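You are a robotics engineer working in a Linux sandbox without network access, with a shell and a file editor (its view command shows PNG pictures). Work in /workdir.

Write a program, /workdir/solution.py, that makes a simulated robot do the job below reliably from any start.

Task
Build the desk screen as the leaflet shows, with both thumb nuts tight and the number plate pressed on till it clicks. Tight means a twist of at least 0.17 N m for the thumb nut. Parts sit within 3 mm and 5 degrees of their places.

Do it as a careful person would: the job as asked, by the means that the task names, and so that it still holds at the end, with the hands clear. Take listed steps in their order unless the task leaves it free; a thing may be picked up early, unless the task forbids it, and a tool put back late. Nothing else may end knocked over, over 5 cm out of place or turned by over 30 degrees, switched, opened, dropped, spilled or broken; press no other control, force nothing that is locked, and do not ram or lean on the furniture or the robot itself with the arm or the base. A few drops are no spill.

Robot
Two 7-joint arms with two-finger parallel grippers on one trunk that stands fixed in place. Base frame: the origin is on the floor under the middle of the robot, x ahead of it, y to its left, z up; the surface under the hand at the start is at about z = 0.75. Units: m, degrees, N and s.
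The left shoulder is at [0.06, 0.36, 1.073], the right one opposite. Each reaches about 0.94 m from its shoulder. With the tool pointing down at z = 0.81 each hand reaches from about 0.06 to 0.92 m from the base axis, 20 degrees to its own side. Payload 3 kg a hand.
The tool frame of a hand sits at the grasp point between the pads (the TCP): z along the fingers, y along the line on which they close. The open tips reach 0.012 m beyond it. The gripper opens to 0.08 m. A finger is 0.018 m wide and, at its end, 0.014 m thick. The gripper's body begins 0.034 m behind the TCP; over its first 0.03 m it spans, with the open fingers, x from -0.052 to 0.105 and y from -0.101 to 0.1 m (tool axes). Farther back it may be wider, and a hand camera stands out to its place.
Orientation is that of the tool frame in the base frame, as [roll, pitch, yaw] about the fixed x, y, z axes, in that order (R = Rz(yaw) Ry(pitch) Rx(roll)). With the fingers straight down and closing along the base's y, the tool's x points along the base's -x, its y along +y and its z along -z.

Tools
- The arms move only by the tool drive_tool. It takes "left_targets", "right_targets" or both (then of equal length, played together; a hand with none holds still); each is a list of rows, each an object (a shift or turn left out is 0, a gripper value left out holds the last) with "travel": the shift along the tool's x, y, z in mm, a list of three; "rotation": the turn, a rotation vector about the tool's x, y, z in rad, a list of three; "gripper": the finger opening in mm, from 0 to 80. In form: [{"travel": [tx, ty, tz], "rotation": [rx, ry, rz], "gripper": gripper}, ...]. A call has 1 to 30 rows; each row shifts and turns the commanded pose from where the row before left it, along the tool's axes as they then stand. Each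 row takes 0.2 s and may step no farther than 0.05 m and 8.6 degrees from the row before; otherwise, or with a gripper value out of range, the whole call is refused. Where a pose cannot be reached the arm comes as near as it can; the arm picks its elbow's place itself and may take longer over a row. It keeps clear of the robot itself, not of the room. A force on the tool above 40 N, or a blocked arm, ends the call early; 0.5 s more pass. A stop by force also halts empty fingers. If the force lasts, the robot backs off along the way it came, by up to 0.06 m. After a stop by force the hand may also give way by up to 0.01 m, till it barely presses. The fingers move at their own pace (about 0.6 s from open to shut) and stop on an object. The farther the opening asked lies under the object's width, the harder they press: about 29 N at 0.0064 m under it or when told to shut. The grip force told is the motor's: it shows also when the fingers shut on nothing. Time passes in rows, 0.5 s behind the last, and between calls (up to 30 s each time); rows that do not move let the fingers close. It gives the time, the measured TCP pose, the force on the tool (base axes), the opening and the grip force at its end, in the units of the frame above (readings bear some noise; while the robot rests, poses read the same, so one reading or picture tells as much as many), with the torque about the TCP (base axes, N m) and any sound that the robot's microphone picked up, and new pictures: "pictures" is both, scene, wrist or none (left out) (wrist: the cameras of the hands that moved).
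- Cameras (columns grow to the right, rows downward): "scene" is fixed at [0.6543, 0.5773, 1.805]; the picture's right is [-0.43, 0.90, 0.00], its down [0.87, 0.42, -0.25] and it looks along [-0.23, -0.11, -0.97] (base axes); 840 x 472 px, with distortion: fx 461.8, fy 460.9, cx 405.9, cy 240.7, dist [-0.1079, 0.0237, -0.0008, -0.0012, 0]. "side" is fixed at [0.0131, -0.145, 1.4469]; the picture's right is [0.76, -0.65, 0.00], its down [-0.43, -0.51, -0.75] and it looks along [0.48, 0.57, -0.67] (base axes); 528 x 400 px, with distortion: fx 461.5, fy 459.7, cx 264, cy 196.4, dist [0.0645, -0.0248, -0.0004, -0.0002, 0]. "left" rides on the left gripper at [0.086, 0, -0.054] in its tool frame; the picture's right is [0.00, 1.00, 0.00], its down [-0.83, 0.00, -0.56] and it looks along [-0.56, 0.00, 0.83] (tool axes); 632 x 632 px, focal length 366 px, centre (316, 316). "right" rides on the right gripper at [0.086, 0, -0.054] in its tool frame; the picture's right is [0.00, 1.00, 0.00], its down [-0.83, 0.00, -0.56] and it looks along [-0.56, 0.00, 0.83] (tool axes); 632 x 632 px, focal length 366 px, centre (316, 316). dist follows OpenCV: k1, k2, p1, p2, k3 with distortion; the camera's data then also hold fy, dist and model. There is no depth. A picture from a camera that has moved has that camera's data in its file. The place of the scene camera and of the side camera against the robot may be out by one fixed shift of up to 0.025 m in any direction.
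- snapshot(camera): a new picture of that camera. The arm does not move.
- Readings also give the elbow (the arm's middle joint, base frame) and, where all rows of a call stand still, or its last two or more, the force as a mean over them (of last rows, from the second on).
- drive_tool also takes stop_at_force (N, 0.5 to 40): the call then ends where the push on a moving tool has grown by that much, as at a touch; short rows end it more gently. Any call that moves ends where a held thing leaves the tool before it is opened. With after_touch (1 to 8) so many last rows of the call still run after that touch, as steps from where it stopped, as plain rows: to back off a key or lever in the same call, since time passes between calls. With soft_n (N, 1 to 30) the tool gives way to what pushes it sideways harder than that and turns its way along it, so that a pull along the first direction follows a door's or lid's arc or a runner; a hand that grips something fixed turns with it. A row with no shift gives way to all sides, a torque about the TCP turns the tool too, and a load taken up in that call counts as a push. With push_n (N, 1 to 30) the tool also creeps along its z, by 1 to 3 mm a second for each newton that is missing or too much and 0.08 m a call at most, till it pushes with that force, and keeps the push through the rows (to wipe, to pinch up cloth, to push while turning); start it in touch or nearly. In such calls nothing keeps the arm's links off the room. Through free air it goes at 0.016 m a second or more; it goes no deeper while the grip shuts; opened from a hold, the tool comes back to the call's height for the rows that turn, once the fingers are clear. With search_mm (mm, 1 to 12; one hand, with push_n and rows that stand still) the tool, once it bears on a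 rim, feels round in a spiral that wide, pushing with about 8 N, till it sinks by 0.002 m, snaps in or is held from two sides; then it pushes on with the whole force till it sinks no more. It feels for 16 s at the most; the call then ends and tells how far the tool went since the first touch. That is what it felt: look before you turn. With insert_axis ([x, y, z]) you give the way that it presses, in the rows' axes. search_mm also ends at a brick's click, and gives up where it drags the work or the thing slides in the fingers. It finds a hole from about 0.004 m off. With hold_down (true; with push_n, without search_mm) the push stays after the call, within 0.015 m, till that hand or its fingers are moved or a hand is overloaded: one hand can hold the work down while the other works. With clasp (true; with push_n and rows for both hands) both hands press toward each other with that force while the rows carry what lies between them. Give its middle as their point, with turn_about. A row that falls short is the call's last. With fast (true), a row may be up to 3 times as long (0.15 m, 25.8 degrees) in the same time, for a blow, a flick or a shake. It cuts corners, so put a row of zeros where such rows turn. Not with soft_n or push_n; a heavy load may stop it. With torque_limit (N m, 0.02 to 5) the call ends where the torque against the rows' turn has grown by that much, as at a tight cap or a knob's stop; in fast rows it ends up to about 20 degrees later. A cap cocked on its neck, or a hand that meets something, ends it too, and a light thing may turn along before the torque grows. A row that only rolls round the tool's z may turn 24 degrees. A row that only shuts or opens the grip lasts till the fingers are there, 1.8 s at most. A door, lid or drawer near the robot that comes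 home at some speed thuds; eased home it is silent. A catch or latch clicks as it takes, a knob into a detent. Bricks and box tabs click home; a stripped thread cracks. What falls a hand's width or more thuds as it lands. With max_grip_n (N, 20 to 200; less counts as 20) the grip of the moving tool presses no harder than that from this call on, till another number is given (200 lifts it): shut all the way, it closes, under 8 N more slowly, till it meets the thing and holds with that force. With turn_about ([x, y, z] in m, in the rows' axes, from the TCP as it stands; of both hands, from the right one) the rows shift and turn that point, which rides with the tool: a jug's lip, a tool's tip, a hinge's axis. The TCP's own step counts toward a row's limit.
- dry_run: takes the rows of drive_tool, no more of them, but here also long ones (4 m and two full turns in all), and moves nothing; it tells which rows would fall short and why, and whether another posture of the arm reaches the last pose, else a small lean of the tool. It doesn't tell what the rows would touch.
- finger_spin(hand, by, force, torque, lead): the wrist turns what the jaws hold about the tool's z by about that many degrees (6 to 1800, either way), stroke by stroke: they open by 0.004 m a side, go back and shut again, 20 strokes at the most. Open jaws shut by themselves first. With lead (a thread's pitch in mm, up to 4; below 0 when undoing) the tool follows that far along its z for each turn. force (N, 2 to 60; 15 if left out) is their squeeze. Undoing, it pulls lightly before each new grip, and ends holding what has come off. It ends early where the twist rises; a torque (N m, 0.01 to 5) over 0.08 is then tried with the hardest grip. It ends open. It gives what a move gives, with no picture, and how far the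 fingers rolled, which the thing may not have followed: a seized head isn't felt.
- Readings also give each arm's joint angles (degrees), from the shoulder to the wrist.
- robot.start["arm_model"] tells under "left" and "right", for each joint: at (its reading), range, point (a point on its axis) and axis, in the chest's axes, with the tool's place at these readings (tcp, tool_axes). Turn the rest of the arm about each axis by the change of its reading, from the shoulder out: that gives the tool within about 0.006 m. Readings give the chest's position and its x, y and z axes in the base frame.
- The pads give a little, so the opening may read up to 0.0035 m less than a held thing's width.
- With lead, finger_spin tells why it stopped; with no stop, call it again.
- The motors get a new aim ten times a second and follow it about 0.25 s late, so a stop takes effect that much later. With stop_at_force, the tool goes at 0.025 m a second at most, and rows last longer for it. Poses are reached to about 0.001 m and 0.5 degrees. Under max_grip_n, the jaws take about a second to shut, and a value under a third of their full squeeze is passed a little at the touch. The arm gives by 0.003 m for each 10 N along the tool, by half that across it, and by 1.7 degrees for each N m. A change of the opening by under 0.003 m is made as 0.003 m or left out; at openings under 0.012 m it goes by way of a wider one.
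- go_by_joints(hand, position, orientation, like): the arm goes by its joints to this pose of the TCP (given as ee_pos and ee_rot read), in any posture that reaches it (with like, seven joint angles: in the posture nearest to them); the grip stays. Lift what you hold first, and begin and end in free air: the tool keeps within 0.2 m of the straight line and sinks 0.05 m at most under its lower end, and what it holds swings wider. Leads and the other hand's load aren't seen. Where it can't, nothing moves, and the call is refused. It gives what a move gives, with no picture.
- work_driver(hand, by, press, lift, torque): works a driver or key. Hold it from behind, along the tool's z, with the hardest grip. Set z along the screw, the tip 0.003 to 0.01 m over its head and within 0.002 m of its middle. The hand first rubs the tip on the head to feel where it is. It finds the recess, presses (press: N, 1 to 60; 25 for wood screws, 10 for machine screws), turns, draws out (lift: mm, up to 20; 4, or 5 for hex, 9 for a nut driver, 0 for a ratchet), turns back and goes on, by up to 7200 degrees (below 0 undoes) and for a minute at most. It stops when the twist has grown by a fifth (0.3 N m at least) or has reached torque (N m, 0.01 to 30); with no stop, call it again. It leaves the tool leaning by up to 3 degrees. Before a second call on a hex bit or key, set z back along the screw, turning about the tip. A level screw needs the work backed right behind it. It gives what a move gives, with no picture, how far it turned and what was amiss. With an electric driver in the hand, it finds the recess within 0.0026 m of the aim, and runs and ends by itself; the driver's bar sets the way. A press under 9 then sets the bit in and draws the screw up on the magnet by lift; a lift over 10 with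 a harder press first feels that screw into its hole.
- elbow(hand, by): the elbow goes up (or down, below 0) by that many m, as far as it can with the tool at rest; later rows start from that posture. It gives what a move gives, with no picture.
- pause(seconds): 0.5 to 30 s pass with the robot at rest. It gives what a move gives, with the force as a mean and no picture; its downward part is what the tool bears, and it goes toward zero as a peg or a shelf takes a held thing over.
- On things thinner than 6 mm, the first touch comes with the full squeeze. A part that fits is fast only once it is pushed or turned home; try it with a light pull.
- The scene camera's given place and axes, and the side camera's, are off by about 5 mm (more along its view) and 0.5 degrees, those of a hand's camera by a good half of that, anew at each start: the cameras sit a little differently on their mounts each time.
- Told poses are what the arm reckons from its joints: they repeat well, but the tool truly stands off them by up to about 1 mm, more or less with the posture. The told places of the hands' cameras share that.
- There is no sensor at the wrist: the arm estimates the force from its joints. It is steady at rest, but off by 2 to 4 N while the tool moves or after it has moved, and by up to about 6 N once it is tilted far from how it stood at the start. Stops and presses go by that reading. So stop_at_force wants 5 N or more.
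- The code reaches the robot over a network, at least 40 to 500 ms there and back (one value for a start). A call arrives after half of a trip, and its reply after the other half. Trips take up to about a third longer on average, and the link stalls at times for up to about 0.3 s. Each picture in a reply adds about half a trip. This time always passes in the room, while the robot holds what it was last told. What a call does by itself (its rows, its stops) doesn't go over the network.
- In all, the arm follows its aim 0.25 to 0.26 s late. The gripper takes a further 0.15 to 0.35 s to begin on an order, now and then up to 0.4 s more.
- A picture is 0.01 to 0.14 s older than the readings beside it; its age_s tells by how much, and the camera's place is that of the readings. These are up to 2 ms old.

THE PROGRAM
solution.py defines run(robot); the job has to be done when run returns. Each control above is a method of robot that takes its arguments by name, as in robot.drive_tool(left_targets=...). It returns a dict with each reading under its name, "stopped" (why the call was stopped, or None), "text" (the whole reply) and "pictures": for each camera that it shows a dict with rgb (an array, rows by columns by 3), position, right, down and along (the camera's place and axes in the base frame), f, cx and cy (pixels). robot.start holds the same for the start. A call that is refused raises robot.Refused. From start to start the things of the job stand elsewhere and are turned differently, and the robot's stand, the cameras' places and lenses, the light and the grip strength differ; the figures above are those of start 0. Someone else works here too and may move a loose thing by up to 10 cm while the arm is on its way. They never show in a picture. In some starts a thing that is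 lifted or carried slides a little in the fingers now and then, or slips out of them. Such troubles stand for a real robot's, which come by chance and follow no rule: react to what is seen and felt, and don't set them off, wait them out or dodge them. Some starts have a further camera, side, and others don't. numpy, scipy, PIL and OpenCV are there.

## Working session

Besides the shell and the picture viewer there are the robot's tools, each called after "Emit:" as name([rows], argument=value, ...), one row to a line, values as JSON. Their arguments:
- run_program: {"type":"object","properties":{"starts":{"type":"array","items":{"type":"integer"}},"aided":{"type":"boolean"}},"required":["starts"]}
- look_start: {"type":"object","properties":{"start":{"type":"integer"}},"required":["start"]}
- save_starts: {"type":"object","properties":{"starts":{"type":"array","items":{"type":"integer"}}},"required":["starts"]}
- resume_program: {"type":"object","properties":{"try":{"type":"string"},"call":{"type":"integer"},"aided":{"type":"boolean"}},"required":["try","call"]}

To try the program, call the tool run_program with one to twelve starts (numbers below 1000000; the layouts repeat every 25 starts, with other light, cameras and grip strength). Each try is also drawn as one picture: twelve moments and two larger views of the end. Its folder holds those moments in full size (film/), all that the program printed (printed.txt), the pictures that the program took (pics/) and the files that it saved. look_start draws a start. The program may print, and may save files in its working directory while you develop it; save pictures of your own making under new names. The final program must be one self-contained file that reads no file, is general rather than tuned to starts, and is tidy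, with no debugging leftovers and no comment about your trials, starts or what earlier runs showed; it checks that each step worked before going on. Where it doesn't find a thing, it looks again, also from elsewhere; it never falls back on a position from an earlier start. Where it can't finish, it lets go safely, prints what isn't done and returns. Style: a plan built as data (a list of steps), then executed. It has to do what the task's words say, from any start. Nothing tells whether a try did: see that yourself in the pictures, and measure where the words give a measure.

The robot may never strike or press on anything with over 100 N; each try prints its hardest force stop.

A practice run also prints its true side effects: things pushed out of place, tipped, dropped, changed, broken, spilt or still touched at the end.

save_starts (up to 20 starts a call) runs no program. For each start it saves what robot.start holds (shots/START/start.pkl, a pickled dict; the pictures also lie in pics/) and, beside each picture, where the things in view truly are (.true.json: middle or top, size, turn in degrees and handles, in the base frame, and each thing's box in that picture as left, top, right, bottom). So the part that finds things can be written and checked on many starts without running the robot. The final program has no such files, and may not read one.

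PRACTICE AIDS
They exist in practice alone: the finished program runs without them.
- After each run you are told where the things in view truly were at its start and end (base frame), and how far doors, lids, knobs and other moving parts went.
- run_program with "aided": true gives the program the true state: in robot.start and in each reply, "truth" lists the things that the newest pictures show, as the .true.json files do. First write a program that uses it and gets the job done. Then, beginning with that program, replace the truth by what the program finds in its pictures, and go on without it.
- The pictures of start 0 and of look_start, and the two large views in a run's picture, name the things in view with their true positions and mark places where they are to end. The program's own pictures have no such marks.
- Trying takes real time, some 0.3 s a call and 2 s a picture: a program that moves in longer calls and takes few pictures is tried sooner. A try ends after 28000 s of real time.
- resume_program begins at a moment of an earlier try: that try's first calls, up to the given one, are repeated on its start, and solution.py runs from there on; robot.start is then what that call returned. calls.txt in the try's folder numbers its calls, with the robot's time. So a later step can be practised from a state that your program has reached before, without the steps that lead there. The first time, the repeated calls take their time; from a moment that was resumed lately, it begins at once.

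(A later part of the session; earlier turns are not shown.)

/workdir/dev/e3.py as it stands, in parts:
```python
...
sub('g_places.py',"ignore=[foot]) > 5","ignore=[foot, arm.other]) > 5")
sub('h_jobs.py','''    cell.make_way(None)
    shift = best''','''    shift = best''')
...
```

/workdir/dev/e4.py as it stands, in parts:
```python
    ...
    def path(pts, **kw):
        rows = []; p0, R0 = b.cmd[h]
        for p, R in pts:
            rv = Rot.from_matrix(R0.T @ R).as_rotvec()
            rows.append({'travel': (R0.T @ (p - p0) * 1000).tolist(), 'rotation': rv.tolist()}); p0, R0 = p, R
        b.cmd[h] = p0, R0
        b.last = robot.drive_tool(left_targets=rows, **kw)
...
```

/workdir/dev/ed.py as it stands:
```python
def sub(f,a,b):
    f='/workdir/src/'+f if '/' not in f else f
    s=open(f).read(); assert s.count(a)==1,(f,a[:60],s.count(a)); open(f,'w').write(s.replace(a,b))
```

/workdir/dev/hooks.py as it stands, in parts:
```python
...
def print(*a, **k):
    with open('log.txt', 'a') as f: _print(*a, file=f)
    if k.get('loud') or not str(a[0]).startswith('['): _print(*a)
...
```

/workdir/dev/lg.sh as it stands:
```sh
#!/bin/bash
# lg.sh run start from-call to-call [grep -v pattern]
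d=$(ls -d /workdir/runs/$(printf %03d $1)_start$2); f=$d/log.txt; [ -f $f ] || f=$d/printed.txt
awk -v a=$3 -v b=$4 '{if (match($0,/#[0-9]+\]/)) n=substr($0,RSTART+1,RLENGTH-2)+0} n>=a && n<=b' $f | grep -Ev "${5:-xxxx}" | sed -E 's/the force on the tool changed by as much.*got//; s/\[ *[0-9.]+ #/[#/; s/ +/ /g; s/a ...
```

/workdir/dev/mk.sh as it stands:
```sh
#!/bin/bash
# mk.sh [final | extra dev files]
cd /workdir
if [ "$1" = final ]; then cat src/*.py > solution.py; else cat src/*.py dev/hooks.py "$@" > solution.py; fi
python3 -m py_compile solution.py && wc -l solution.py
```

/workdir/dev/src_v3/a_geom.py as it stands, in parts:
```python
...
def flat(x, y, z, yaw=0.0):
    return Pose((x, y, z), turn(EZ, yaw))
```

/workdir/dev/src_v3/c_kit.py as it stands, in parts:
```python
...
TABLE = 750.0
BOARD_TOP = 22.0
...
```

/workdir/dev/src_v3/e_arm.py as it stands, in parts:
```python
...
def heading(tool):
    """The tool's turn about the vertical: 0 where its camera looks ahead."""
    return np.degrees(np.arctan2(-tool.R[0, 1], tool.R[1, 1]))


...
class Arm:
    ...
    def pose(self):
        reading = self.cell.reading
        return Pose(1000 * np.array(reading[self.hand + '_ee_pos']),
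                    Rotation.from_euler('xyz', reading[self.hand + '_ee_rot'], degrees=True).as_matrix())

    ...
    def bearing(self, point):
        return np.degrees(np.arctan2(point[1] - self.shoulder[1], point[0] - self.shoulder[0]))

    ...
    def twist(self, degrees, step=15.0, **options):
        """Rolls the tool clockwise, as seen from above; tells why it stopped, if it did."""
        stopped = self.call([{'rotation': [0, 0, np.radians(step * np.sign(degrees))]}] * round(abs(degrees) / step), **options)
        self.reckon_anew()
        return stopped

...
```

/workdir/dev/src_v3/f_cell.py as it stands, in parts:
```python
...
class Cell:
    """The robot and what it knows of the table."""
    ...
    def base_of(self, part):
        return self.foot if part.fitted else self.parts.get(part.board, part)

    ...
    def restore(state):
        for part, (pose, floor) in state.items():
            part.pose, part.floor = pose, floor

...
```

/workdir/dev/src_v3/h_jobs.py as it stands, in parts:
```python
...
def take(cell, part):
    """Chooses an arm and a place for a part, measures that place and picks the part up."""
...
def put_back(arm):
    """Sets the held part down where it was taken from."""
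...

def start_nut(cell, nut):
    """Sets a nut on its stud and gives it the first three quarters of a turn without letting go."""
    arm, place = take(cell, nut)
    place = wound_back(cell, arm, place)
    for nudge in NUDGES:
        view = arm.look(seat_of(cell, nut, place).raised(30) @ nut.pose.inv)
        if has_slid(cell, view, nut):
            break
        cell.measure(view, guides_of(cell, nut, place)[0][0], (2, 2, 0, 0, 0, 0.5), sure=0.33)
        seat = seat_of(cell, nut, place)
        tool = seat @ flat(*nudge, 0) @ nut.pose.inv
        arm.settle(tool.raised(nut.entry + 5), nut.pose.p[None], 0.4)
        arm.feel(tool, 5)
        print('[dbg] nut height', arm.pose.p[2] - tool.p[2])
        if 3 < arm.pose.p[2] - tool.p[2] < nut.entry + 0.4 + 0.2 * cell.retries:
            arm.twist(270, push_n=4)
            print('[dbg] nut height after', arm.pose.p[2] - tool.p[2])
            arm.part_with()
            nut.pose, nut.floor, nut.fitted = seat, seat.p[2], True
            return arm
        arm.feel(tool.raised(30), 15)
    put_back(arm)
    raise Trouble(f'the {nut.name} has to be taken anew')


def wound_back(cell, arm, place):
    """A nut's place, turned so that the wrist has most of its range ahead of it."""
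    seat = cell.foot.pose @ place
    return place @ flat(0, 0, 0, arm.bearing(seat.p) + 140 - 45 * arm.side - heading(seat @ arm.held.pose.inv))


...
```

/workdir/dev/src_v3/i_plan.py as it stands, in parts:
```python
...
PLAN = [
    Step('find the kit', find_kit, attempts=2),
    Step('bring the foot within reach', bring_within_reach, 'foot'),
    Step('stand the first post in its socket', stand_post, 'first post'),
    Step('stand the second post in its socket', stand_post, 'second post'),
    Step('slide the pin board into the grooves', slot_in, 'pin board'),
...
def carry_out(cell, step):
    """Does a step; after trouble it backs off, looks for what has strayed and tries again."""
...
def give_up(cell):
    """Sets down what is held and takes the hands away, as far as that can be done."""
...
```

View /workdir/runs/021_start32/film.png

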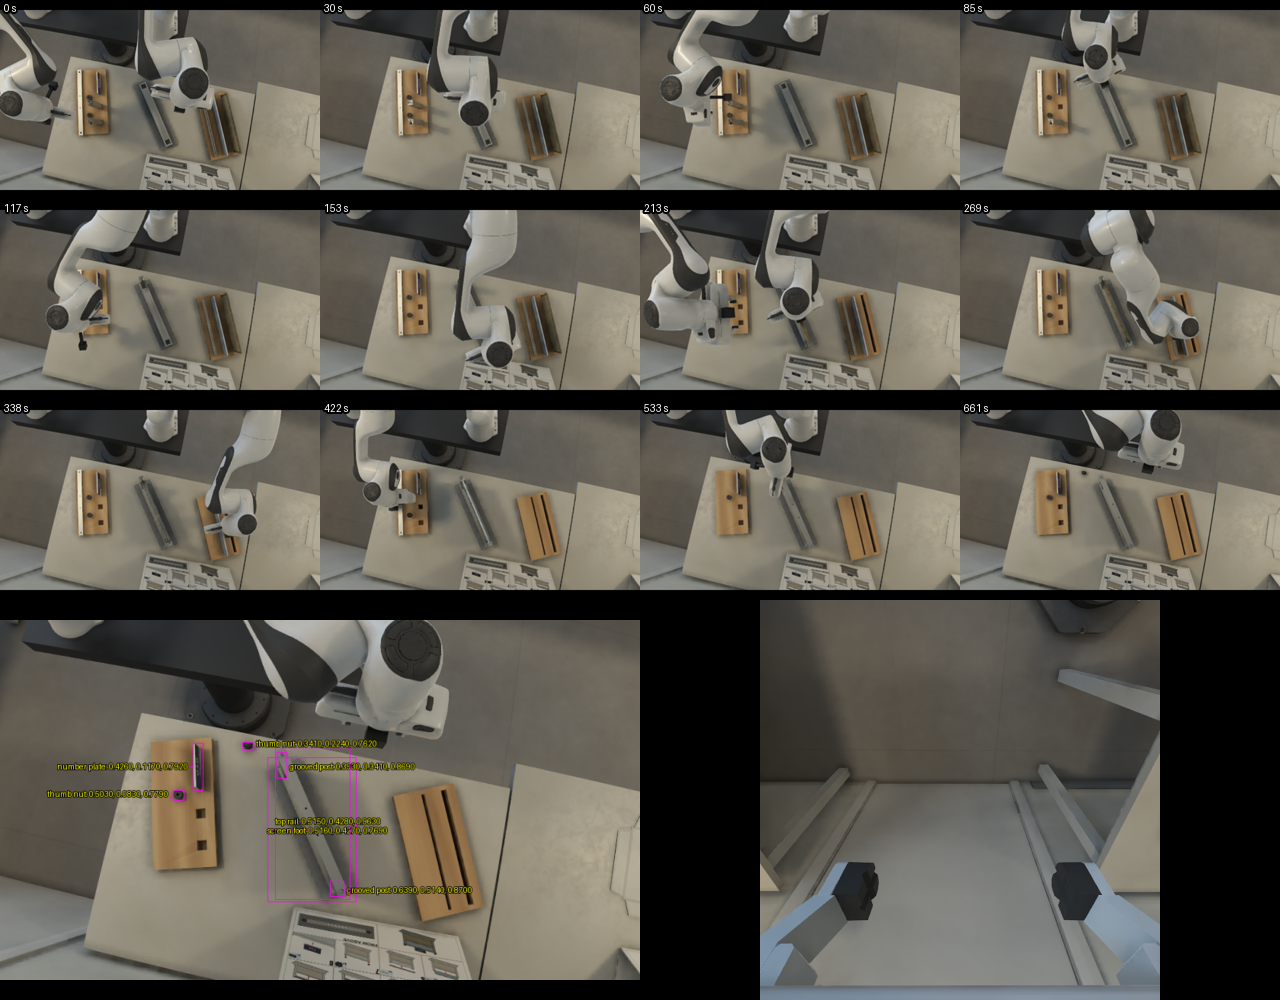

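```bash
cd /workdir && W=260 dev/lg.sh 21 32 150 183 | head -100
```

```text
[#150] locate foot [57] q0.83 moved [ 0.61 1.57 0. 0.18 -0.04 -0.09] [515.47 429.35 750.31] y35.27 t0.18
[dbg] height top rail 0.92 [0. 0. 0. 0. 0. 0.]
[#150] STEP lay the top rail over the studs True 0
[#150] TRANSFER first thumb nut left 45 place [-154. 0. 218.] grip [ 0. 0. 16.] 0
[#153] locate first post [58] q0.76 moved [ 0.7 0.46 -0.61 0.14 -0.36 0.34] [392.28 341.03 762.09] y35.60 t0.14
[#155] locate first thumb nut [59] q0.55 moved [-0.43 -0.05 0.02 -0. -0. 0. ] [590.35 107.76 772.26] y17.39 t0.00
[#155] locate first thumb nut [59] q0.54 moved [-0.44 -0.06 0.26 -0. -0. -0. ] [590.34 107.75 772.26] y17.39 t0.00
[#155] locate first thumb nut [59] q0.64 moved [-0.34 -0.08 -0.75 0. -0. 0. ] [590.45 107.75 772.25] y18.89 t0.00
[#156] truth thumb nut [607. 160. 780.] -56.0 12
[#156] locate first thumb nut [60] q0.03 moved [-0.31 0.19 -0.23 -0. 0. -0. ] [590.09 107.83 772.03] y18.89 t0.00
[#156] TROUBLE Trouble the first thumb nut is not where it was
While trying to screw the first thumb nut tight: the first thumb nut is not where it was
[#157] weigh fittings board 61 q0.91 [520.47 97.13 750.36] y15.64 t0.02
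[#157] locate first thumb nut [61] q0.06 moved [-1.87 3.84 -0.01 -0. 0. 0.13] [587.2 111.49 771.99] y15.77 t0.00
[#157] locate first thumb nut [61] q0.00 moved [0. 0. 0. 0. 0. 0.] [503.45 83.75 772. ] y0.00 t0.00
[#157] locate first thumb nut [61] q0.79 moved [-0.73 -0.22 0.03 -0. 0. 0.07] [607.72 161.54 772.03] y0.07 t0.00
[#157] locate first thumb nut [61] q0.40 moved [-0.21 -0.9 -0.04 -0. -0. -0. ] [534.23 148.86 771.96] y0.00 t0.00
[#157] locate first thumb nut [61] q0.69 moved [-0.47 -2.03 -0.01 -0. -0. 0. ] [503.97 93.73 771.99] y0.00 t0.00
[#157] TRANSFER first thumb nut left 45 place [-154. 0. 218.] grip [ 0. 0. 16.] 0
[#158] locate first post [62] q0.77 moved [-0.21 -0.36 0.03 -0.03 0.04 -1.07] [392.32 340.61 762.12] y34.53 t0.14
[#160] locate first thumb nut [63] q0.50 moved [ 0.71 -0.37 0.11 0. -0. -0. ] [608.42 161.17 772.14] y0.07 t0.00
[#160] locate first thumb nut [63] q0.50 moved [ 0.7 -0.38 0.15 -0. -0. 0. ] [608.42 161.16 772.15] y0.07 t0.00
[#160] locate first thumb nut [63] q0.45 moved [ 0.62 -0.34 -0.83 0. -0. -0. ] [608.35 161.22 772.17] y1.57 t0.00
[#160] locate first thumb nut [63] q0.53 moved [ 0.76 -0.41 -0.79 -0. -0. -0. ] [608.46 161.11 772.21] y-1.43 t0.00
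[#160] locate first thumb nut [63] q0.44 moved [ 0.62 -0.38 1.03 -0. 0. 0. ] [608.34 161.16 772.03] y0.07 t0.00
[#161] locate first thumb nut [64] q0.46 moved [-0.5 -0. 0.14 -0. 0. 0. ] [607.96 161.12 772.35] y-1.43 t0.00
[#162] settle [-0.06 0.39 0.09]
[#163] feel False miss [-0.06 0.19 0.49 -0.2 0.11 -0.06] F [-0.3 -0.9 0.9] T [0.08, 0.0, -0.06] q [ 66 46 -45 115 51 41 -14]
[#164] grip 0 24.9 32.8 [-0.4 -1.1 1.1]
[#165] truth thumb nut [606. 161. 804.] -56.0 12
[#165] feel False miss [-0.56 0.69 -0.01 -0.2 0.01 -0.07] F [-1.2 -0.9 -0.9] T [0.04, 0.0, 0.02] q [ 67 43 -48 116 49 43 -13]
[#165] locate first thumb nut HELD [65] q0.42 moved [-1.61 0.34 1.17 -0.07 2.83 -0.01] [ 2.3 0.32 15.32] y-179.99 t177.17
[#165] locate first thumb nut HELD [65] q0.32 moved [ 1.41 0.07 2.21 -0.05 0.84 0. ] [-1.21 0.06 18.4 ] y180.00 t179.16
[#165] locate first thumb nut HELD [65] q0.18 moved [-3.03 0.37 0.46 0.04 -1.9 -0.02] [ 2.16 0.39 24.22] y-179.98 t178.10
[#165] locate first thumb nut HELD [65] q0.17 moved [ 2.16 0.11 -1.28 0. 0.67 0. ] [-1.88 0.12 29.89] y180.00 t179.33
[#165] locate first thumb nut HELD [65] q0.10 moved [-0.84 -0.22 -2.44 -0.09 -0.56 0. ] [ 0.42 -0.27 35.04] y180.00 t179.43
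[#165] locate first thumb nut HELD [65] q0.11 moved [-0.47 -0.12 0.74 -0.06 2.73 0. ] [ 2.11 -0.16 35.79] y-180.00 t177.27
[#165] locate first thumb nut HELD [65] q0.18 moved [ 0.01 -0.07 -1.55 -0.05 -0.76 0. ] [-0.63 -0.11 42.14] y180.00 t179.24
[dbg] lift first thumb nut -1.3
[#166] truth thumb nut [606. 161. 824.] -56.0 12
[#167] truth thumb nut [ 389. 337. 1006.] 37.0 12
[dbg] nut slid 0.28 [0. 0. 0.]
[#168] locate first post [66] q0.84 moved [ 0.69 -0.11 -0.14 -0.14 -0.07 0.68] [392.95 340.92 761.98] y35.21 t0.09
[#169] truth thumb nut [390. 338. 989.] 37.0 12
[#169] settle [ 0.01 0.2 -0.6 ]
[#170] TEXT stopped in row 3 (left hand): ('l', ([389.5, 338.9, 994.1]), ([-1.1, -1.7, 0.6]))
[#170] truth thumb nut [390. 338. 985.] 36.0 11
[#170] feel True miss [-0.22 0.03 9.2 -0.1 -0.1 -0.09] F [-1.1 -1.7 0.6] T [0.06, -0.09, 0.18] q [ 129 56 -124 160 47 68 58]
[dbg] nut height 9.19900219235285
[#171] feel False miss [-0.02 0.43 -0.7 -0.1 -0.2 -0.09] F [-0.5 -2. -2.3] T [0.11, 0.0, -0.06] q [ 129 57 -127 158 45 72 58]
[dbg] nut slid 0.33 [0. 0. 0.]
[#172] locate first post [67] q0.89 moved [ 0.13 -0.05 -0.08 0.03 -0.02 0.37] [393.09 340.95 761.9 ] y35.58 t0.05
[#173] settle [-0.13 -0.01 0.1 ]
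[#174] TEXT stopped in row 5 (left hand): ('l', ([390.5, 338.5, 993.4]), ([-0.3, -1.2, -0.4]))
[#174] feel True miss [ 0.65 -0.26 8.5 -0.11 0.3 0.31] F [-0.3 -1.2 -0.4] T [0.18, 0.01, -0.03] q [ 128 56 -124 159 48 69 58]
[dbg] nut height 8.499002192352805
[#175] truth grooved post [391. 343. 870.] 35.0 2
[#175] truth grooved post [637. 516. 870.] -145.0 1
[#175] truth joining rail [513. 429. 893.] 35.0 2
[#175] truth frosted pane [513. 430. 927.] 35.0 1
[#175] truth top rail [513. 431. 963.] 35.0 1
[#175] twist (270,) {'push_n': 4} None -178.9 [ 165 35 -160 163 15 52 -187]
[dbg] nut height after 8.599002192352827
[#176] TEXT heard: thud | fingers rolled: 0.0 | strokes: 0 | stopped: the grip shut on nothing
[#176] truth thumb nut [341. 224. 762.] -88.0 90
[#177] grip 0 0.0 1.8 [-2. -1.5 0.7]
[#177] TROUBLE Trouble the first thumb nut came off its stud
While trying to screw the first thumb nut tight: the first thumb nut came off its stud
[#178] grip 38.0 38.0 0.0 [-2.1 -1.4 0.5]
[#179] feel False miss [ 0. -0.2 0.3 0. 0. 0. ] F [-0.8 -2.3 -1.8] T [0.25, 0.0, 0.06] q [ 127 58 -124 158 48 71 -34]
[#180] weigh fittings board 68 q0.89 [520.55 96.54 748.95] y15.77 t0.00
[#180] locate first thumb nut [68] q0.00 moved [0. 0. 0. 0. 0. 0.] [590.09 107.87 772. ] y15.77 t0.00
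[#180] locate first thumb nut [68] q0.38 moved [ 1.61 1.35 0. 0. -0. 0.46] [340.46 234.18 750. ] y0.46 t0.00
[#180] locate first thumb nut [68] q0.55 moved [ 1.09 0.11 -0.05 0. -0. 0.47] [342.94 219.93 749.95] y0.47 t0.00
[#180] locate first thumb nut [68] q0.00 moved [0. 0. 0. 0. 0. 0.] [517.85 368.82 750. ] y0.00 t0.00
[#180] locate first thumb nut [68] q0.38 moved [-0.99 0.52 0. 0. -0. -0.05] [250.86 202.35 750. ] y-0.05 t0.00
[#181] weigh fittings board 69 q0.92 [520.72 96.3 749.69] y15.67 t0.02
[#181] locate first thumb nut [69] q0.01 moved [ 0.82 2.6 0. 0. -0. -0.01] [590.36 110.23 772. ] y15.66 t0.00
[#181] locate first thumb nut [69] q0.33 moved [ 4.25 3.95 0.01 -0. 0. -0. ] [345.1 224.77 750.01] y-0.00 t0.00
[#181] locate first thumb nut [69] q0.56 moved [ 0.43 0.77 0. -0. -0. -0. ] [340.28 233.6 750. ] y-0.00 t0.00
[#181] locate first thumb nut [69] q0.00 moved [0. 0. 0. 0. 0. 0.] [471.85 437.82 750. ] y0.00 t0.00
[#181] locate first thumb nut [69] q0.43 moved [-0.46 -0.43 -0.02 0. -0. -0. ] [242.39 223.39 749.98] y-0.00 t0.00
[#182] weigh fittings board 70 q0.89 [520.6 97.5 749.54] y15.80 t0.01
[#182] locate first thumb nut [70] q0.05 moved [ 2.12 0.26 0. 0. 0. -0. ] [592.1 109.69 772. ] y15.80 t0.00
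[#182] locate first thumb nut [70] q0.41 moved [-0.76 -0.14 -0.01 0. -0. 0.19] [337.09 223.68 749.99] y0.19 t0.00
[#182] locate first thumb nut [70] q0.43 moved [ 4.61 -3.75 0.02 -0. -0. -0.27] [344.46 232.07 750.02] y-0.27 t0.00
[#182] locate first thumb nut [70] q0.00 moved [0. 0. 0. 0. 0. 0.] [502.85 279.82 750. ] y0.00 t0.00
[#182] locate first thumb nut [70] q0.00 moved [0. 0. 0. 0. 0. 0.] [494.85 331.82 750. ] y0.00 t0.00
[#182] TROUBLE Trouble the first thumb nut is not to be seen
While trying to screw the first thumb nut tight: the first thumb nut is not to be seen
[#183] weigh fittings board 71 q0.89 [520.88 96.44 749.13] y15.79 t0.01
[#183] locate first thumb nut [71] q0.02 moved [ 0.32 4.21 0.01 0. -0. 0. ] [589.58 111.93 772.01] y15.79 t0.00
[#183] locate first thumb nut [71] q0.45 moved [ 0.99 -1.6 -0.02 0. -0. 0. ] [342.84 225.22 749.98] y0.00 t0.00
[#183] locate first thumb nut [71] q0.00 moved [0. 0. 0. 0. 0. 0.] [507.85 392.82 750. ] y0.00 t0.00
[#183] locate first thumb nut [71] q0.28 moved [-0.29 0.1 0.01 -0. -0. 0. ] [353.56 357.93 750.01] y0.00 t0.00
[#183] locate first thumb nut [71] q0.00 moved [0. 0. 0. 0. 0. 0.] [397.85 341.82 750. ] y0.00 t0.00
```

```bash
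cd /workdir && grep -h "dbg\] nut" runs/02[01]_start*/log.txt | tr '\n' ' ' | sed 's/\[dbg\] nut slid/\n slid/g; s/\[dbg\]//g' | sed -E 's/([0-9]\.[0-9]{2})[0-9]+/\1/g' | cut -c1-150; cat dev/rp.py; cat dev/t3.py
```

```text
 slid 0.49 [0.   0.   0.43]  nut height 6.37  nut height after 5.77  nut [329.43 468.44 968.2 ] 
 slid 0.5 [0.   0.   0.43]  nut height 6.21  nut height after 5.61  nut [622.99 375.14 968.25] 
 slid 0.49 [0.   0.   0.43]  nut height 6.09  nut height after 5.69  nut [367.77 515.71 968.28] 
 slid 0.56 [0. 0. 3.] 
 slid 0.53 [0. 0. 0.]  nut height 6.23  nut height after 5.23  nut [659.33 418.18 968.44] 
 slid 0.49 [ 0.    0.   -0.43]  nut height 5.70  nut height after 5.10  nut [377.11 216.57 968.63] 
 slid 0.47 [ 0.    0.   -0.43]  nut height 6.01  nut height after 5.31  nut [528.19 -52.28 968.52] 
 slid 0.53 [0. 0. 0.]  nut height 6.66  nut height after 6.36  nut [681.37 355.48 967.7 ] 
 slid 0.54 [0. 0. 0.]  nut height 6.74  nut height after 5.74  nut [373.99 337.8  967.83] 
 slid 0.6 [0. 0. 0.]  nut height 5.59  nut height after 4.59  nut [410.   340.55 968.24] 
 slid 0.48 [0. 0. 0.]  nut height 5.52  nut height after 4.92  nut [716.08 310.56 968.3 ] 
 slid 0.6 [0. 0. 0.]  nut height 5.61  nut height after 5.11  nut [402.82 344.99 968.35] 
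 slid 0.59 [0. 0. 0.]  nut height 5.88  nut height after 5.18  nut [704.81 406.8  968.49] 
 slid 0.65 [ 0.    0.   -0.86]  nut height 5.83  nut height after 4.73  nut [363.97  -0.99 967.98] 
 slid 0.71 [0.   0.   0.43]  nut height 6.38  nut height after 5.48  nut [643.36 129.22 968.11] 
 slid 0.56 [0. 0. 0.]  nut height 6.02  nut height after 5.32  nut [601.83  74.09 968.52] 
 slid 0.33 [0.   0.   0.43]  nut height 5.81  nut height after 5.11  nut [ 801.49 -158.88  968.32] 
 slid 0.71 [0. 0. 0.]  nut height 6.49  nut height after 5.39  nut [618.93 129.89 968.41] 
 slid 0.54 [0. 0. 0.]  nut height 6.27  nut height after 5.27  nut [337.46   5.94 968.37] 
 slid 0.41 [0. 0. 0.]  nut height 7.05  nut height after 6.35  nut [697.38  23.54 967.48] 
 slid 0.51 [0. 0. 0.]  nut height 7.38  nut height after 6.38  nut [416.32 150.02 967.5 ] 
 slid 0.45 [0.   0.   0.43]  nut height 9.29 
 slid 0.44 [0.   0.   0.43]  nut height 9.29 
 slid 0.43 [0. 0. 0.]  nut height 9.09 
 slid 0.43 [0. 0. 0.]  nut height 6.29  nut height after 5.39  nut [601.93  72.33 968.57] 
 slid 0.46 [0.   0.   0.43]  nut height 5.99  nut height after 4.99  nut [ 802.67 -159.71  967.9 ] 
 slid 0.51 [0. 0. 0.]  nut height 6.23  nut height after 5.73  nut [330.08 469.79 968.06] 
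 slid 0.46 [0. 0. 3.] 
 slid 0.43 [0.   0.   1.71]  nut height 7.69  nut height after 7.39  nut [623.28 374.97 968.21] 
 slid 0.51 [0.   0.   0.43]  nut height 6.28  nut height after 5.38  nut [367.84 515.69 968.49] 
 slid 0.44 [0. 0. 0.]  nut height 6.32  nut height after 5.42  nut [659.   416.91 968.38] 
 slid 0.28 [0. 0. 0.]  nut height 9.19 
 slid 0.33 [0. 0. 0.]  nut height 8.49  nut height after 8.59 
 slid 0.47 [0. 0. 0.]  nut height 9.79 
 slid 0.49 [0. 0. 0.]  nut height 6.69  nut height after 5.89  nut [601.47  74.54 967.79] 
 slid 0.39 [0. 0. 0.]  nut height 6.51  nut height after 5.71  nut [ 800.87 -158.61  967.9 ] 
 slid 0.43 [0. 0. 0.]  nut height 6.80  nut height after 6.00  nut [697.24  23.19 967.67] 
 slid 0.51 [0. 0. 0.]  nut height 6.99  nut height after 6.19  nut [416.34 149.94 967.79] 
 slid 0.56 [0. 0. 0.]  nut height 5.83  nut height after 5.03  nut [419.35 180.71 968.49] 
 slid 0.47 [0.   0.   0.43]  nut height 6.22  nut height after 5.62  nut [634.85 -39.5  967.99] 
 slid 0.67 [0. 0. 0.]  nut height 5.53  nut height after 4.83  nut [403.93 387.9  968.74] 
 slid 0.65 [0. 0. 0.]  nut height 5.42  nut height after 4.42  nut [710.92 408.84 969.12] 
 slid 0.43 [0.   0.   0.43]  nut height 6.57  nut height after 5.87  nut [599.54  76.71 968.02] 
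 slid 0.52 [0.   0.   0.43]  nut height 6.09  nut height after 5.19  nut [ 798.8  -157.01  968.  ] 
"""offline replay helpers: load(run, n) -> view, parts"""
import sys,pickle,glob,copy
for f in 'a_geom b_shape c_kit d_vision'.split(): exec(open(f'/workdir/src/{f}.py').read())
np.set_printoptions(precision=2,suppress=True,linewidth=200)
class A:
    def __init__(s,h): s.hand=h; s.mount=CAMERA
def rdir(run): return glob.glob(f'/workdir/runs/{int(run):03d}_*')[0] if str(run).isdigit() else run
def load(run,n,state_from=None):
    d=pickle.load(open(f'{rdir(run)}/v{n:03d}.pkl','rb'))
    pic=dict(d['pic']); pic['rgb']=cv2.imread(f'{rdir(run)}/v{n:03d}.png')[:,:,::-1]
    arms={h:A(h) for h in HANDS}; a=arms[d['hand']]; a.mount=Pose(*d['mount'])
    v=View(pic,a,{h:Pose(*t) for h,t in d['tools'].items()},d['opening']); v.id=n; v.truth=d['truth']
    st=d['state'] if state_from is None else pickle.load(open(f'{rdir(run)}/v{state_from:03d}.pkl','rb'))['state']
    parts=new_kit()
    for k,(pose,floor,holder,fitted,board) in st.items():
        p=parts[k]; p.pose=None if pose is None else Pose(*pose); p.floor=floor; p.holder=arms.get(holder); p.fitted=fitted; p.board=board
    return v,parts
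def draw(v,parts,names=None,centre=None,size=632,sc=1,label=''):
    known=[p for p in parts.values() if p.pose is not None]
    im=v.image[:,:,::-1]
    if centre is None: c=np.array([316,316.])
    elif len(centre)==3: c=v.pixels(v.camera().inv(np.array([centre],float)))[0]
    else: c=np.array(centre,float)
    c=np.rint(c).astype(int); o=c-size//2
    im=cv2.copyMakeBorder(im,1000,1000,1000,1000,0)[o[1]+1000:o[1]+1000+size,o[0]+1000:o[0]+1000+size]
    im=np.clip(im*235/max(1,np.percentile(im,99.5)),0,255).astype(np.uint8)
    im=cv2.resize(im,None,fx=sc,fy=sc,interpolation=cv2.INTER_CUBIC)
    for p in known:
        if names is not None and p.name not in names: continue
        O=Outline(v,p,known)
        if len(O)==0: continue
        off,cl=O.match(2.5)
        for px,f,k in zip(O.pixels,off,cl):
            q=((px-o+0.5)*sc-0.5)*16
            cv2.circle(im,(int(q[0]),int(q[1])),20,(0,255,0) if (k>0.3 and abs(f)<1) else (0,0,255),-1,cv2.LINE_AA,4)
    im=im[::-1,::-1].copy()
    cv2.putText(im,f'{v.id} {label}',(4,16),0,0.5,(0,255,255),1)
    return im
def save(ims,cols,out='/workdir/dev/m.png'):
    ims=list(ims)
    H=max(i.shape[0] for i in ims);W=max(i.shape[1] for i in ims)
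    ims=[cv2.copyMakeBorder(i,0,H-i.shape[0],0,W-i.shape[1],0) for i in ims]
    while len(ims)%cols: ims.append(ims[0]*0)
    cv2.imwrite(out,np.vstack([np.hstack(ims[i:i+cols]) for i in range(0,len(ims),cols)]))
from rp import *
ims=[]
R='/workdir/runs/020_start36'
for n in (19,20,29):
    v,parts=load(R,n,n+1); p=parts['second post']; c=v.place_of(p)((0,0,90))
    ims.append(draw(v,parts,[],c,210,2,'raw'))
    ims.append(draw(v,parts,['second post'],c,210,2,'fit'))
save(ims[::2]+ims[1::2],3)
```

```bash
cd /workdir && for d in runs/021_start*; do echo -n "$d: "; grep "dbg\] lift" $d/log.txt | awk '{printf "%s ", $NF}'; echo; done; W=200 dev/lg.sh 21 38 15 30 'HELD|locate|weigh'; grep -h "LOWERED" runs/021_start3[4678]/log.txt | cut -c1-150 | head -30
```

```text
runs/021_start26: -0.2 -1.0 -2.3 -0.1 -0.1 -0.1 0.5 0.6 0.7 2.6 
runs/021_start27: 0.2 -0.6 -1.7 -0.4 0.4 0.7 0.1 0.1 1.6 
runs/021_start32: -0.4 -1.0 -1.6 -0.3 0.1 0.4 -1.3 
runs/021_start34: -0.1 0.3 -1.2 -0.2 0.4 0.2 -0.2 -1.1 1.5 
runs/021_start36: -0.1 0.6 -1.6 0.1 0.3 0.9 -0.2 -0.1 1.9 
runs/021_start37: -0.3 -0.2 -1.5 -0.5 0.3 0.2 -0.1 0.3 1.0 
runs/021_start38: 15.1 -0.9 -0.9 -1.0 -0.4 0.7 0.2 -0.1 -0.1 1.2 
runs/021_start9: 0.6 0.9 -0.5 0.3 0.5 0.4 0.0 -0.6 1.4 
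[#15] settle [-0.41 -0.16 -0.68]
[#16] feel False miss [ 0.19 -0.06 0.62 -0.2 -0.21 -0.19] F [-1. 1.9 1.9] T [-0.19, -0.28, -0.04] q [ 7 6 11 132 -2 42 -77]
[#17] grip 0 22.1 41.6 [-0.9 1.8 2.1]
[#18] truth grooved post [556. 197. 871.] -96.0 0
[#18] feel False miss [-0.81 -0.16 0.22 -0.2 -0.21 -0.19] F [-0.4 1.2 -1.8] T [-0.08, -0.05, 0.03] q [ 7 4 11 131 -1 45 -77]
[dbg] lift first post 15.1
[#19] TEXT stopped in row 8 (left hand): ('l', ([556.6, 197. , 956.5]), ([0.1, 0.9, 1.5]))
[#19] feel True miss [-0.11 0.24 3.93 -0.19 -0.11 -0.19] F [0.1 0.9 1.5] T [-0.09, -0.01, -0.08] q [ 7 5 11 131 -1 44 -77]
[#20] grip 36 36.4 0.0 [0.1 0.7 0.9]
[#21] TROUBLE Trouble the first post slid in the fingers
While trying to stand the first post in its socket: the first post slid in the fingers
[#22] TRANSFER first post left 45 place [-150. 0. 12.] grip [ 0. 0. 186.] 0
[#27] settle [-0.13 -0.01 -0.58]
[#28] feel False miss [-0.03 0.09 0.62 -0.15 -0.03 0.04] F [-0.2 1. 1.7] T [-0.05, 0.03, 0.07] q [ 12 6 6 132 -1 42 -78]
[#29] grip 0 22.1 41.0 [0.4 0.9 1.5]
[#30] truth grooved post [556. 197. 886.] -96.0 0
[#30] feel False miss [-0.43 0.39 -0.28 -0.14 0.07 0.04] F [ 0. 0.4 -1.8] T [-0.2, -0.08, 0.06] q [ 12 4 6 131 0 46 -78]
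[dbg] lift first post -0.9
[ 182.8 #47] LOWERED first post [-0.04 -0.31 -0.03  0.02  0.    0.07] [-0.7 -0.3  3.9]
[ 235.7 #65] LOWERED second post [-0.73 -0.05  0.37 -0.11  0.28 -0.04] [-2.2 -0.7  5.4]
[ 330.5 #90] LOWERED pin board [-1.08  0.55 -0.76 -0.1   0.22  0.11] [ 1.2 -1.9  2.2]
[ 407.1 #113] LOWERED joining rail [ 0.01 -0.55  0.73  0.2   0.16 -0.11] [-1.  -1.3  1.1]
[ 486.8 #138] LOWERED frosted pane [-0.27 -0.01  1.4  -0.1   0.22 -0.13] [-0.9 -2.5 -0.1]
[ 597.9 #169] LOWERED top rail [ 0.43  0.48 -0.91  0.02  0.08  0.05] [ 0.9 -0.5  2.1]
[1158.8 #252] LOWERED number plate [-0.04  0.54  2.    0.03  0.17  0.12] [-0.4  1.5  1. ]
[ 107.6 #31] LOWERED first post [-0.02  0.01  0.03  0.17 -0.17  0.09] [-1.7  1.4  3.7]
[ 170.7 #53] LOWERED second post [ 0.11  0.65  0.44  0.16 -0.18  0.05] [-2.4  2.   0.7]
[ 270.0 #79] LOWERED pin board [ 0.75  0.45 -0.12  0.1  -0.01 -0.04] [-0.4  1.   1.8]
[ 349.6 #104] LOWERED joining rail [-0.1  -0.16  0.35  0.1   0.03 -0.1 ] [ 0.5 -1.8  1.1]
[ 424.3 #127] LOWERED frosted pane [ 0.2   0.08  1.23  0.1   0.07 -0.04] [ 1.2 -0.5  1.6]
[ 515.8 #159] LOWERED top rail [-0.64  0.02  0.   -0.1  -0.12 -0.25] [-2.   3.5  3.6]
[1044.1 #234] LOWERED number plate [-0.19  0.05  1.76 -0.17  0.04  0.09] [-0.7  0.1  1. ]
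[ 102.5 #29] LOWERED first post [-0.17  0.07  0.22 -0.13  0.1  -0.05] [-1.8 -2.6  5. ]
[ 159.1 #48] LOWERED second post [ 0.33 -0.65  0.43  0.   -0.05  0.05] [ 0.4 -1.7  0. ]
[ 260.1 #76] LOWERED pin board [ 0.86 -0.01  0.31  0.   -0.06 -0.08] [-0.4  0.7 -0.3]
[ 333.8 #99] LOWERED joining rail [ 0.16 -0.12  0.75 -0.1  -0.01  0.05] [ 1.2  1.5 -0.5]
[ 408.2 #123] LOWERED frosted pane [-1.36 -0.34  2.32  0.1   0.08 -0.05] [1.6 1.1 1.1]
[ 505.8 #155] LOWERED top rail [ 0.62  0.35 -1.23 -0.1  -0.02 -0.17] [-0.3 -3.4 -0.1]
[1053.7 #235] LOWERED number plate [ 0.12  0.13  1.43 -0.12  0.04  0.03] [ 0.1 -0.8  0.2]
[ 140.3 #38] LOWERED first post [-0.    0.45  0.65  0.12  0.    0.12] [-1.1  1.2  1.2]
[ 202.7 #58] LOWERED second post [-0.99 -0.39 -0.56 -0.15  0.15 -0.1 ] [-1.8  1.8  5.4]
[ 284.8 #81] LOWERED pin board [ 0.53  0.39 -0.26 -0.1  -0.04  0.05] [-1.9  0.8  1.4]
[ 366.4 #104] LOWERED joining rail [ 0.11 -0.02  0.55  0.1   0.14 -0.09] [-1.1  0.1  0.2]
[ 458.7 #133] LOWERED frosted pane [-0.42 -0.02  0.93  0.1  -0.1   0.2 ] [-0.7  1.2  0.8]
[ 548.3 #162] LOWERED top rail [ 0.38  0.4  -0.66 -0.01 -0.07 -0.05] [-1.3  1.  -0.3]
[1074.5 #236] LOWERED number plate [ 0.73  0.49  2.02  0.11 -0.1  -0.04] [-0.6  2.9  1.5]
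```

```bash
cd /workdir && grep -n "TROUBLE" runs/021_start{26,34,36,37,9,27}/log.txt | cut -c1-200; n=$(grep "TROUBLE" runs/021_start26/log.txt | head -1 | sed -E 's/.*#([0-9]+)\].*/\1/'); W=220 dev/lg.sh 21 26 $((n-14)) $((n+24)) 'weigh'
```

```text
runs/021_start26/log.txt:403:[ 773.9 #202] TROUBLE Trouble the second thumb nut has to be taken anew
runs/021_start37/log.txt:315:[ 535.1 #164] TROUBLE Trouble the first thumb nut is not where it was
[#189] locate second thumb nut [70] q0.57 moved [-0.9 -0.26 0.11 0. 0. -0. ] [459.49 199.32 772.31] y-4.42 t0.00
[#189] locate second thumb nut [70] q0.59 moved [-0.9 -0.22 0.29 -0. -0. 0. ] [459.48 199.36 772.29] y-4.42 t0.00
[#189] locate second thumb nut [70] q0.56 moved [-0.84 -0.13 -0.79 0. -0. 0. ] [459.56 199.42 772.21] y-2.92 t0.00
[#189] locate second thumb nut [70] q0.54 moved [-0.91 -0.09 -0.72 -0. 0. -0. ] [459.48 199.52 772.28] y-5.92 t0.00
[#189] locate second thumb nut [70] q0.57 moved [-0.91 -0.08 1.35 -0. -0. 0. ] [459.48 199.5 772.35] y-4.42 t0.00
[#190] locate second thumb nut [71] q0.74 moved [ 0.51 1.11 0.04 -0. 0. 0. ] [460.07 200.43 772.34] y-4.42 t0.00
[#190] settle [ 0.02 0.04 -0.09]
[#191] feel False miss [-0.28 -0.06 -0.19 -0.21 -0.08 -0.08] F [ 0.7 -0.8 -0.7] T [0.15, -0.18, 0.21] q [ 107 69 -74 142 89 63 -126]
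[#192] grip 0 23.2 42.9 [ 0.8 -0.9 -0.5]
[#193] truth thumb nut [460. 199. 804.] -95.0 0
[#193] feel False miss [-0.18 -0.26 -0.29 -0.21 -0.08 -0.08] F [-0.3 -0.2 -0.4] T [0.04, -0.2, -0.01] q [ 109 67 -77 143 85 64 -125]
[#193] locate second thumb nut HELD [72] q0.45 moved [-0.03 0.18 -0.59 -0.13 -0.55 0. ] [ 0.22 0.13 16.39] y90.00 t179.43
[#193] locate second thumb nut HELD [72] q0.31 moved [-0.55 -0.07 2.77 0.1 0.34 0. ] [ 0.03 -0.66 17.04] y90.00 t179.64
[#193] locate second thumb nut HELD [72] q0.13 moved [ 0.62 0.04 -0.23 -0.02 0.03 0. ] [ 0.11 0.6 24.04] y90.00 t179.96
[#193] locate second thumb nut HELD [72] q0.21 moved [ 0.01 -0.06 -0.46 0.05 -0.13 -0. ] [ 0.04 0.07 28.27] y90.00 t179.86
[#193] locate second thumb nut HELD [72] q0.09 moved [ 0.94 -0.01 -0.45 0.01 1.71 0. ] [ 0.07 -0.02 32.27] y90.00 t178.29
[#193] locate second thumb nut HELD [72] q0.20 moved [ 0.45 0.04 -0.64 -0.09 0.8 -0. ] [ 0.05 -0.06 36.45] y90.00 t179.20
[#193] locate second thumb nut HELD [72] q0.30 moved [ 0.01 -0.09 -2.03 0.02 0.26 0. ] [-0. -0.17 41.83] y90.00 t179.74
[dbg] lift second thumb nut 0.6
[#194] truth thumb nut [460. 199. 824.] -95.0 0
[#195] truth thumb nut [ 555. 301. 1005.] 17.0 0
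[#196] truth thumb nut [ 623. 375. 1003.] 97.0 0
[dbg] nut slid 0.46 [0. 0. 3.]
[#197] truth thumb nut [ 476. 216. 1002.] -75.0 0
[#199] truth thumb nut [460. 199. 801.] -94.0 0
[#199] settle [ 0.09 -0.32 0.42 0.1 -0.19 0.38]
[#200] TEXT stopped in row 8 (left hand): ('l', ([459.8, 199.8, 790.7]), ([-1.3, -0.4, 2. ]))
[#200] feel True miss [ 0.33 0.51 5.6 0.01 0.1 -0.18] F [-1.3 -0.4 2. ] T [0.12, -0.31, 0.21] q [ 107 68 -74 142 88 63 -126]
[#201] grip 38 38.1 0.0 [-1. -0.5 1.4]
[#202] TROUBLE Trouble the second thumb nut has to be taken anew
While trying to screw the second thumb nut tight: the second thumb nut has to be taken anew
[#204] locate second thumb nut [74] q0.94 moved [-0.42 0.59 0.02 0. -0. 0.21] [458.82 200.63 772.02] y-4.36 t0.00
[#204] locate second thumb nut [74] q0.95 moved [ 0.35 0.28 0.01 0. -0. 0.19] [458.83 200.64 772.01] y0.19 t0.00
[#204] locate second thumb nut [74] q0.54 moved [ 0.09 0.01 -0.02 0. -0. 0.11] [581.57 242.37 771.98] y0.11 t0.00
[#204] locate second thumb nut [74] q0.54 moved [ 0.23 -0.12 -0.03 0. -0. 0.04] [507.71 248.24 771.97] y0.04 t0.00
[#204] locate second thumb nut [74] q0.46 moved [ 0.25 -0.41 0. 0. 0. 0. ] [332.73 284.95 772. ] y0.00 t0.00
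[#204] TRANSFER second thumb nut left 45 place [154. -0. 218.] grip [ 0. 0. 16.] 0
[#205] locate second post [75] q0.83 moved [-0.33 -0.99 -0.11 -0.14 0.11 -0.57] [618.73 377.09 761.8 ] y162.10 t0.09
[#207] locate second thumb nut [76] q0.54 moved [ 0.66 -0.26 0.04 -0. 0. 0. ] [459.46 200.32 772.06] y-4.36 t0.00
[#207] locate second thumb nut [76] q0.54 moved [ 0.67 -0.25 0.09 -0. -0. -0. ] [459.47 200.33 772.09] y-4.36 t0.00
[#207] locate second thumb nut [76] q0.48 moved [ 0.74 -0.45 -0.8 -0. 0. 0. ] [459.54 200.14 772.2 ] y-2.86 t0.00
[#207] locate second thumb nut [76] q0.58 moved [ 0.82 0.04 -0.71 -0. -0. 0. ] [459.64 200.58 772.29] y-5.86 t0.00
[#207] locate second thumb nut [76] q0.54 moved [ 0.71 -0.1 1.16 -0. -0. 0. ] [459.52 200.47 772.16] y-4.36 t0.00
[#208] locate second thumb nut [77] q0.71 moved [-0.01 0.23 0.12 0. 0. 0. ] [459.65 200.81 772.41] y-5.86 t0.00
[#208] settle [-0.34 0.32 -0.19]
[#209] feel False miss [ 0.06 1.02 -0.09 -0.01 -0.1 -0.14] F [ 0.7 -1.1 -0.9] T [0.16, -0.11, 0.21] q [ 111 83 -77 142 96 76 -127]
[#210] grip 0 23.2 42.9 [ 0.7 -1.1 -0.9]
[#211] feel False miss [ 0.26 0.82 -0.39 -0.01 -0.1 -0.14] F [-0.6 -0.6 -1.6] T [0.15, -0.23, -0.1] q [ 112 81 -80 143 92 77 -126]
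[#211] locate second thumb nut HELD [78] q0.50 moved [ 0.01 0.1 -0.66 -0.03 1.02 0. ] [-0.94 -0.29 16.57] y90.00 t178.98
[#211] locate second thumb nut HELD [78] q0.16 moved [ 0.23 -0. -0.76 -0.02 -0.49 -0. ] [-1.04 0.41 20.66] y90.00 t179.51
[#211] locate second thumb nut HELD [78] q0.14 moved [-1.16 0.06 0.07 0.02 0.17 -0. ] [-0.97 -1.23 23.84] y90.00 t179.83
[#211] locate second thumb nut HELD [78] q0.26 moved [ 0.1 -0.17 -0.12 0.08 0.69 -0. ] [-1.17 -0.24 28.03] y90.00 t179.31
[#211] locate second thumb nut HELD [78] q0.12 moved [-0.41 0.04 0.05 0.01 0.59 -0. ] [-0.99 -0.74 31.86] y90.00 t179.41
[#211] locate second thumb nut HELD [78] q0.17 moved [ 0.24 0.03 -0.22 -0.06 0.41 -0. ] [-1.04 -0.02 36.13] y90.00 t179.58
[#211] locate second thumb nut HELD [78] q0.18 moved [-0.03 -0.01 -1.51 0. 0.32 0. ] [-1.04 -0.26 41.42] y90.00 t179.68
[dbg] lift second thumb nut 0.7
[#213] truth thumb nut [ 553. 297. 1004.] 12.0 1
[dbg] nut slid 0.43 [0. 0. 1.71]
[#214] locate second post [79] q0.85 moved [ 0.43 -0.08 0.06 -0.09 -0.16 0.28] [618.35 377.3 761.86] y162.38 t0.27
[#215] truth thumb nut [623. 375. 987.] 97.0 1
[#215] settle [-0.13 -0.09 0.3 ]
[#216] TEXT stopped in row 7 (left hand): ('l', ([622.9, 374.4, 991.5]), ([-0.7, -0.9, -0.6]))
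[#216] truth thumb nut [623. 375. 981.] 97.0 0
[#216] feel True miss [-0.06 0.09 7.69 -0.02 0.2 -0.13] F [-0.7 -0.9 -0.6] T [0.05, -0.24, 0.17] q [ 71 80 -101 115 76 95 51]
[dbg] nut height 7.694389352340636
[#217] twist (270,) {'push_n': 4} None -173.5 [ 70 28 -76 120 32 58 -197]
[dbg] nut height after 7.394389352340568
[#218] TEXT fingers rolled: 720.0 | strokes: 5
[#219] TEXT fingers rolled: 720.0 | strokes: 5
[#219] truth thumb nut [623. 375. 977.] -174.0 0
[#220] TEXT fingers rolled: 450.0 | strokes: 5 | stopped: the twist at the wrist rose to the torque asked for
[#221] grip 0 23.8 43.2 [ 0.9 -1.2 -0.2]
[#222] TEXT stopped in row 3 (left hand): the torque grew by the amount asked; the commanded pose is now the measured one
[#222] twist (24, 1.5) {'torque_limit': 0.32} stopped in row 3 (left hand): the torque grew by the amount asked; the -44.6 [ 0 8 -1 121 1 50 -47]
[#223] grip 38 37.8 0.0 [ 1. -0.5 -1.4]
[#225] locate second thumb nut [80] q0.59 moved [-0.65 0.32 0.29 -0. -0. 0. ] [623.52 375.09 968.19] y-173.47 t0.00
[#225] locate second thumb nut [80] q0.59 moved [-0.65 0.32 0.29 -0. -0. 0. ] [623.52 375.09 968.19] y-173.47 t0.00
[#225] locate second thumb nut [80] q0.62 moved [-0.38 0.42 -0.68 -0. 0. -0. ] [623.28 374.97 968.21] y-171.97 t0.00
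[dbg] nut [623.28 374.97 968.21]
[#225] STEP screw the second thumb nut tight True 1
[#225] TRANSFER number plate left 45 place [ 0. 0. 218.] grip [ 0. 0. 21.] 0
[#226] locate first thumb nut [81] q0.63 moved [-0.34 0.07 0.21 -0. -0. 0. ] [330.17 469.46 968.28] y117.08 t0.00
```

```bash
cd /workdir && cat > dev/e6.py <<'EOF'
import sys; sys.path.insert(0,'/workdir/dev')
from ed import sub
sub('h_jobs.py', '''def start_nut(cell, nut):
    """Sets a nut on its stud and gives it the first three quarters of a turn without letting go."""
    arm, place = take(cell, nut)
    place = wound_back(cell, arm, place)
''', '''def take_level(cell, nut):
    """Takes a nut; one that has strayed may lie aslant, so it is first set down flat in its place on the board."""
    arm, place = take(cell, nut)
    home = cell.base_of(nut).pose(nut.home.p)
    if np.linalg.norm(nut.origin.p - home) < 6:
        return arm, place
    nut.origin = flat(*home, arm.bearing(home) - heading(nut.pose.inv))
    put_back(arm)
    nut.floor, nut.strayed = TABLE + BOARD_TOP, False
    return take(cell, nut)


def thread_takes(arm):
    """Gives the held nut three quarters of a turn; if that does not draw it down, it is turned back."""
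    before = arm.pose.p[2]
    arm.twist(270, push_n=4)
    print('[dbg] nut sank', before - arm.pose.p[2])
    if before - arm.pose.p[2] > 0.15:
        return True
    arm.twist(-270, push_n=2)
    return False


def start_nut(cell, nut):
    """Sets a nut on its stud and starts the thread without letting go."""
    arm, place = take_level(cell, nut)
    place = wound_back(cell, arm, place)
''')
sub('h_jobs.py', '''        if 3 < arm.pose.p[2] - tool.p[2] < nut.entry + 0.4 + 0.2 * cell.retries:
            arm.twist(270, push_n=4)
            print('[dbg] nut height after', arm.pose.p[2] - tool.p[2])
''', '''        if 3 < arm.pose.p[2] - tool.p[2] < nut.entry + 0.2 + 0.1 * cell.retries and thread_takes(arm):
''')
EOF
python3 dev/e6.py && dev/mk.sh && cat runs/021_start32/calls.txt | sed -n 150,160p | cut -c1-150; cat dev/x1.py; grep -A12 "def restore" dev/hooks.py | head -3
```

```text
1813 solution.py
150 466.6 s drive_tool
151 473.8 s drive_tool
152 476.6 s drive_tool
153 479.8 s drive_tool
154 486.5 s drive_tool
155 488.1 s drive_tool
156 491.5 s drive_tool
157 498.2 s drive_tool
158 504.1 s drive_tool
159 510.8 s drive_tool
160 512.4 s drive_tool
def run(robot):
    cell = Cell(robot); restore(cell, '014_start0')
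    arm = cell.arms['left']; plate = cell.parts['number plate']
    def T(): 
        r = robot.snapshot(camera='right'); T = r['truth']
        return [(o['name'][:3], o['centre'], o['tilt']) for o in T if ('plate' in o['name'] or 'top rail' in o['name'])]
    arm.aim = arm.pose
    print('at', arm.pose.p, arm.force, T(), plate.pose.inv.p)
    z0 = arm.pose.p[2]
    for f in (12, 20, 28):
        s = arm.call([{}] * 12, push_n=f)
        print('push', f, s, arm.pose.p[2] - z0, arm.force, T(), arm.opening, [k for k in cell.reading if not k.startswith(('left', 'right'))], cell.reading.get('sound'))
    check_grip(cell, arm, arm.look())
    print(plate.pose.inv.p)
    s = arm.feel(arm.aim.raised(12), 6)
    print('pull', s, arm.pose.p[2] - z0, arm.force, T())
    arm.call([{}] * 12, push_n=28)
    print('again', arm.pose.p[2] - z0, arm.force, T())
def restore(cell, run, last=999):
    import glob
    for f in sorted(glob.glob(f'/workdir/runs/{run}/v*.pkl'))[:last]:
```

```bash
cd /workdir && cat > dev/res.sh <<'EOF'
#!/bin/bash
# res.sh rundir last-view first-step [last-step] : dev build that resumes the plan
cat > /workdir/dev/x3.py <<EOT
def run(robot):
    cell = Cell(robot); restore(cell, '$1', $2)
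    for index, step in list(enumerate(PLAN))[$3:${4:-99}]:
        if not carry_out(cell, step):
            give_up(cell); print('Not done', step.what); return
    print('done')
EOT
/workdir/dev/mk.sh dev/x3.py
EOF
chmod +x dev/res.sh; dev/res.sh 021_start32 57 8 9
```

```text
1819 solution.py
```

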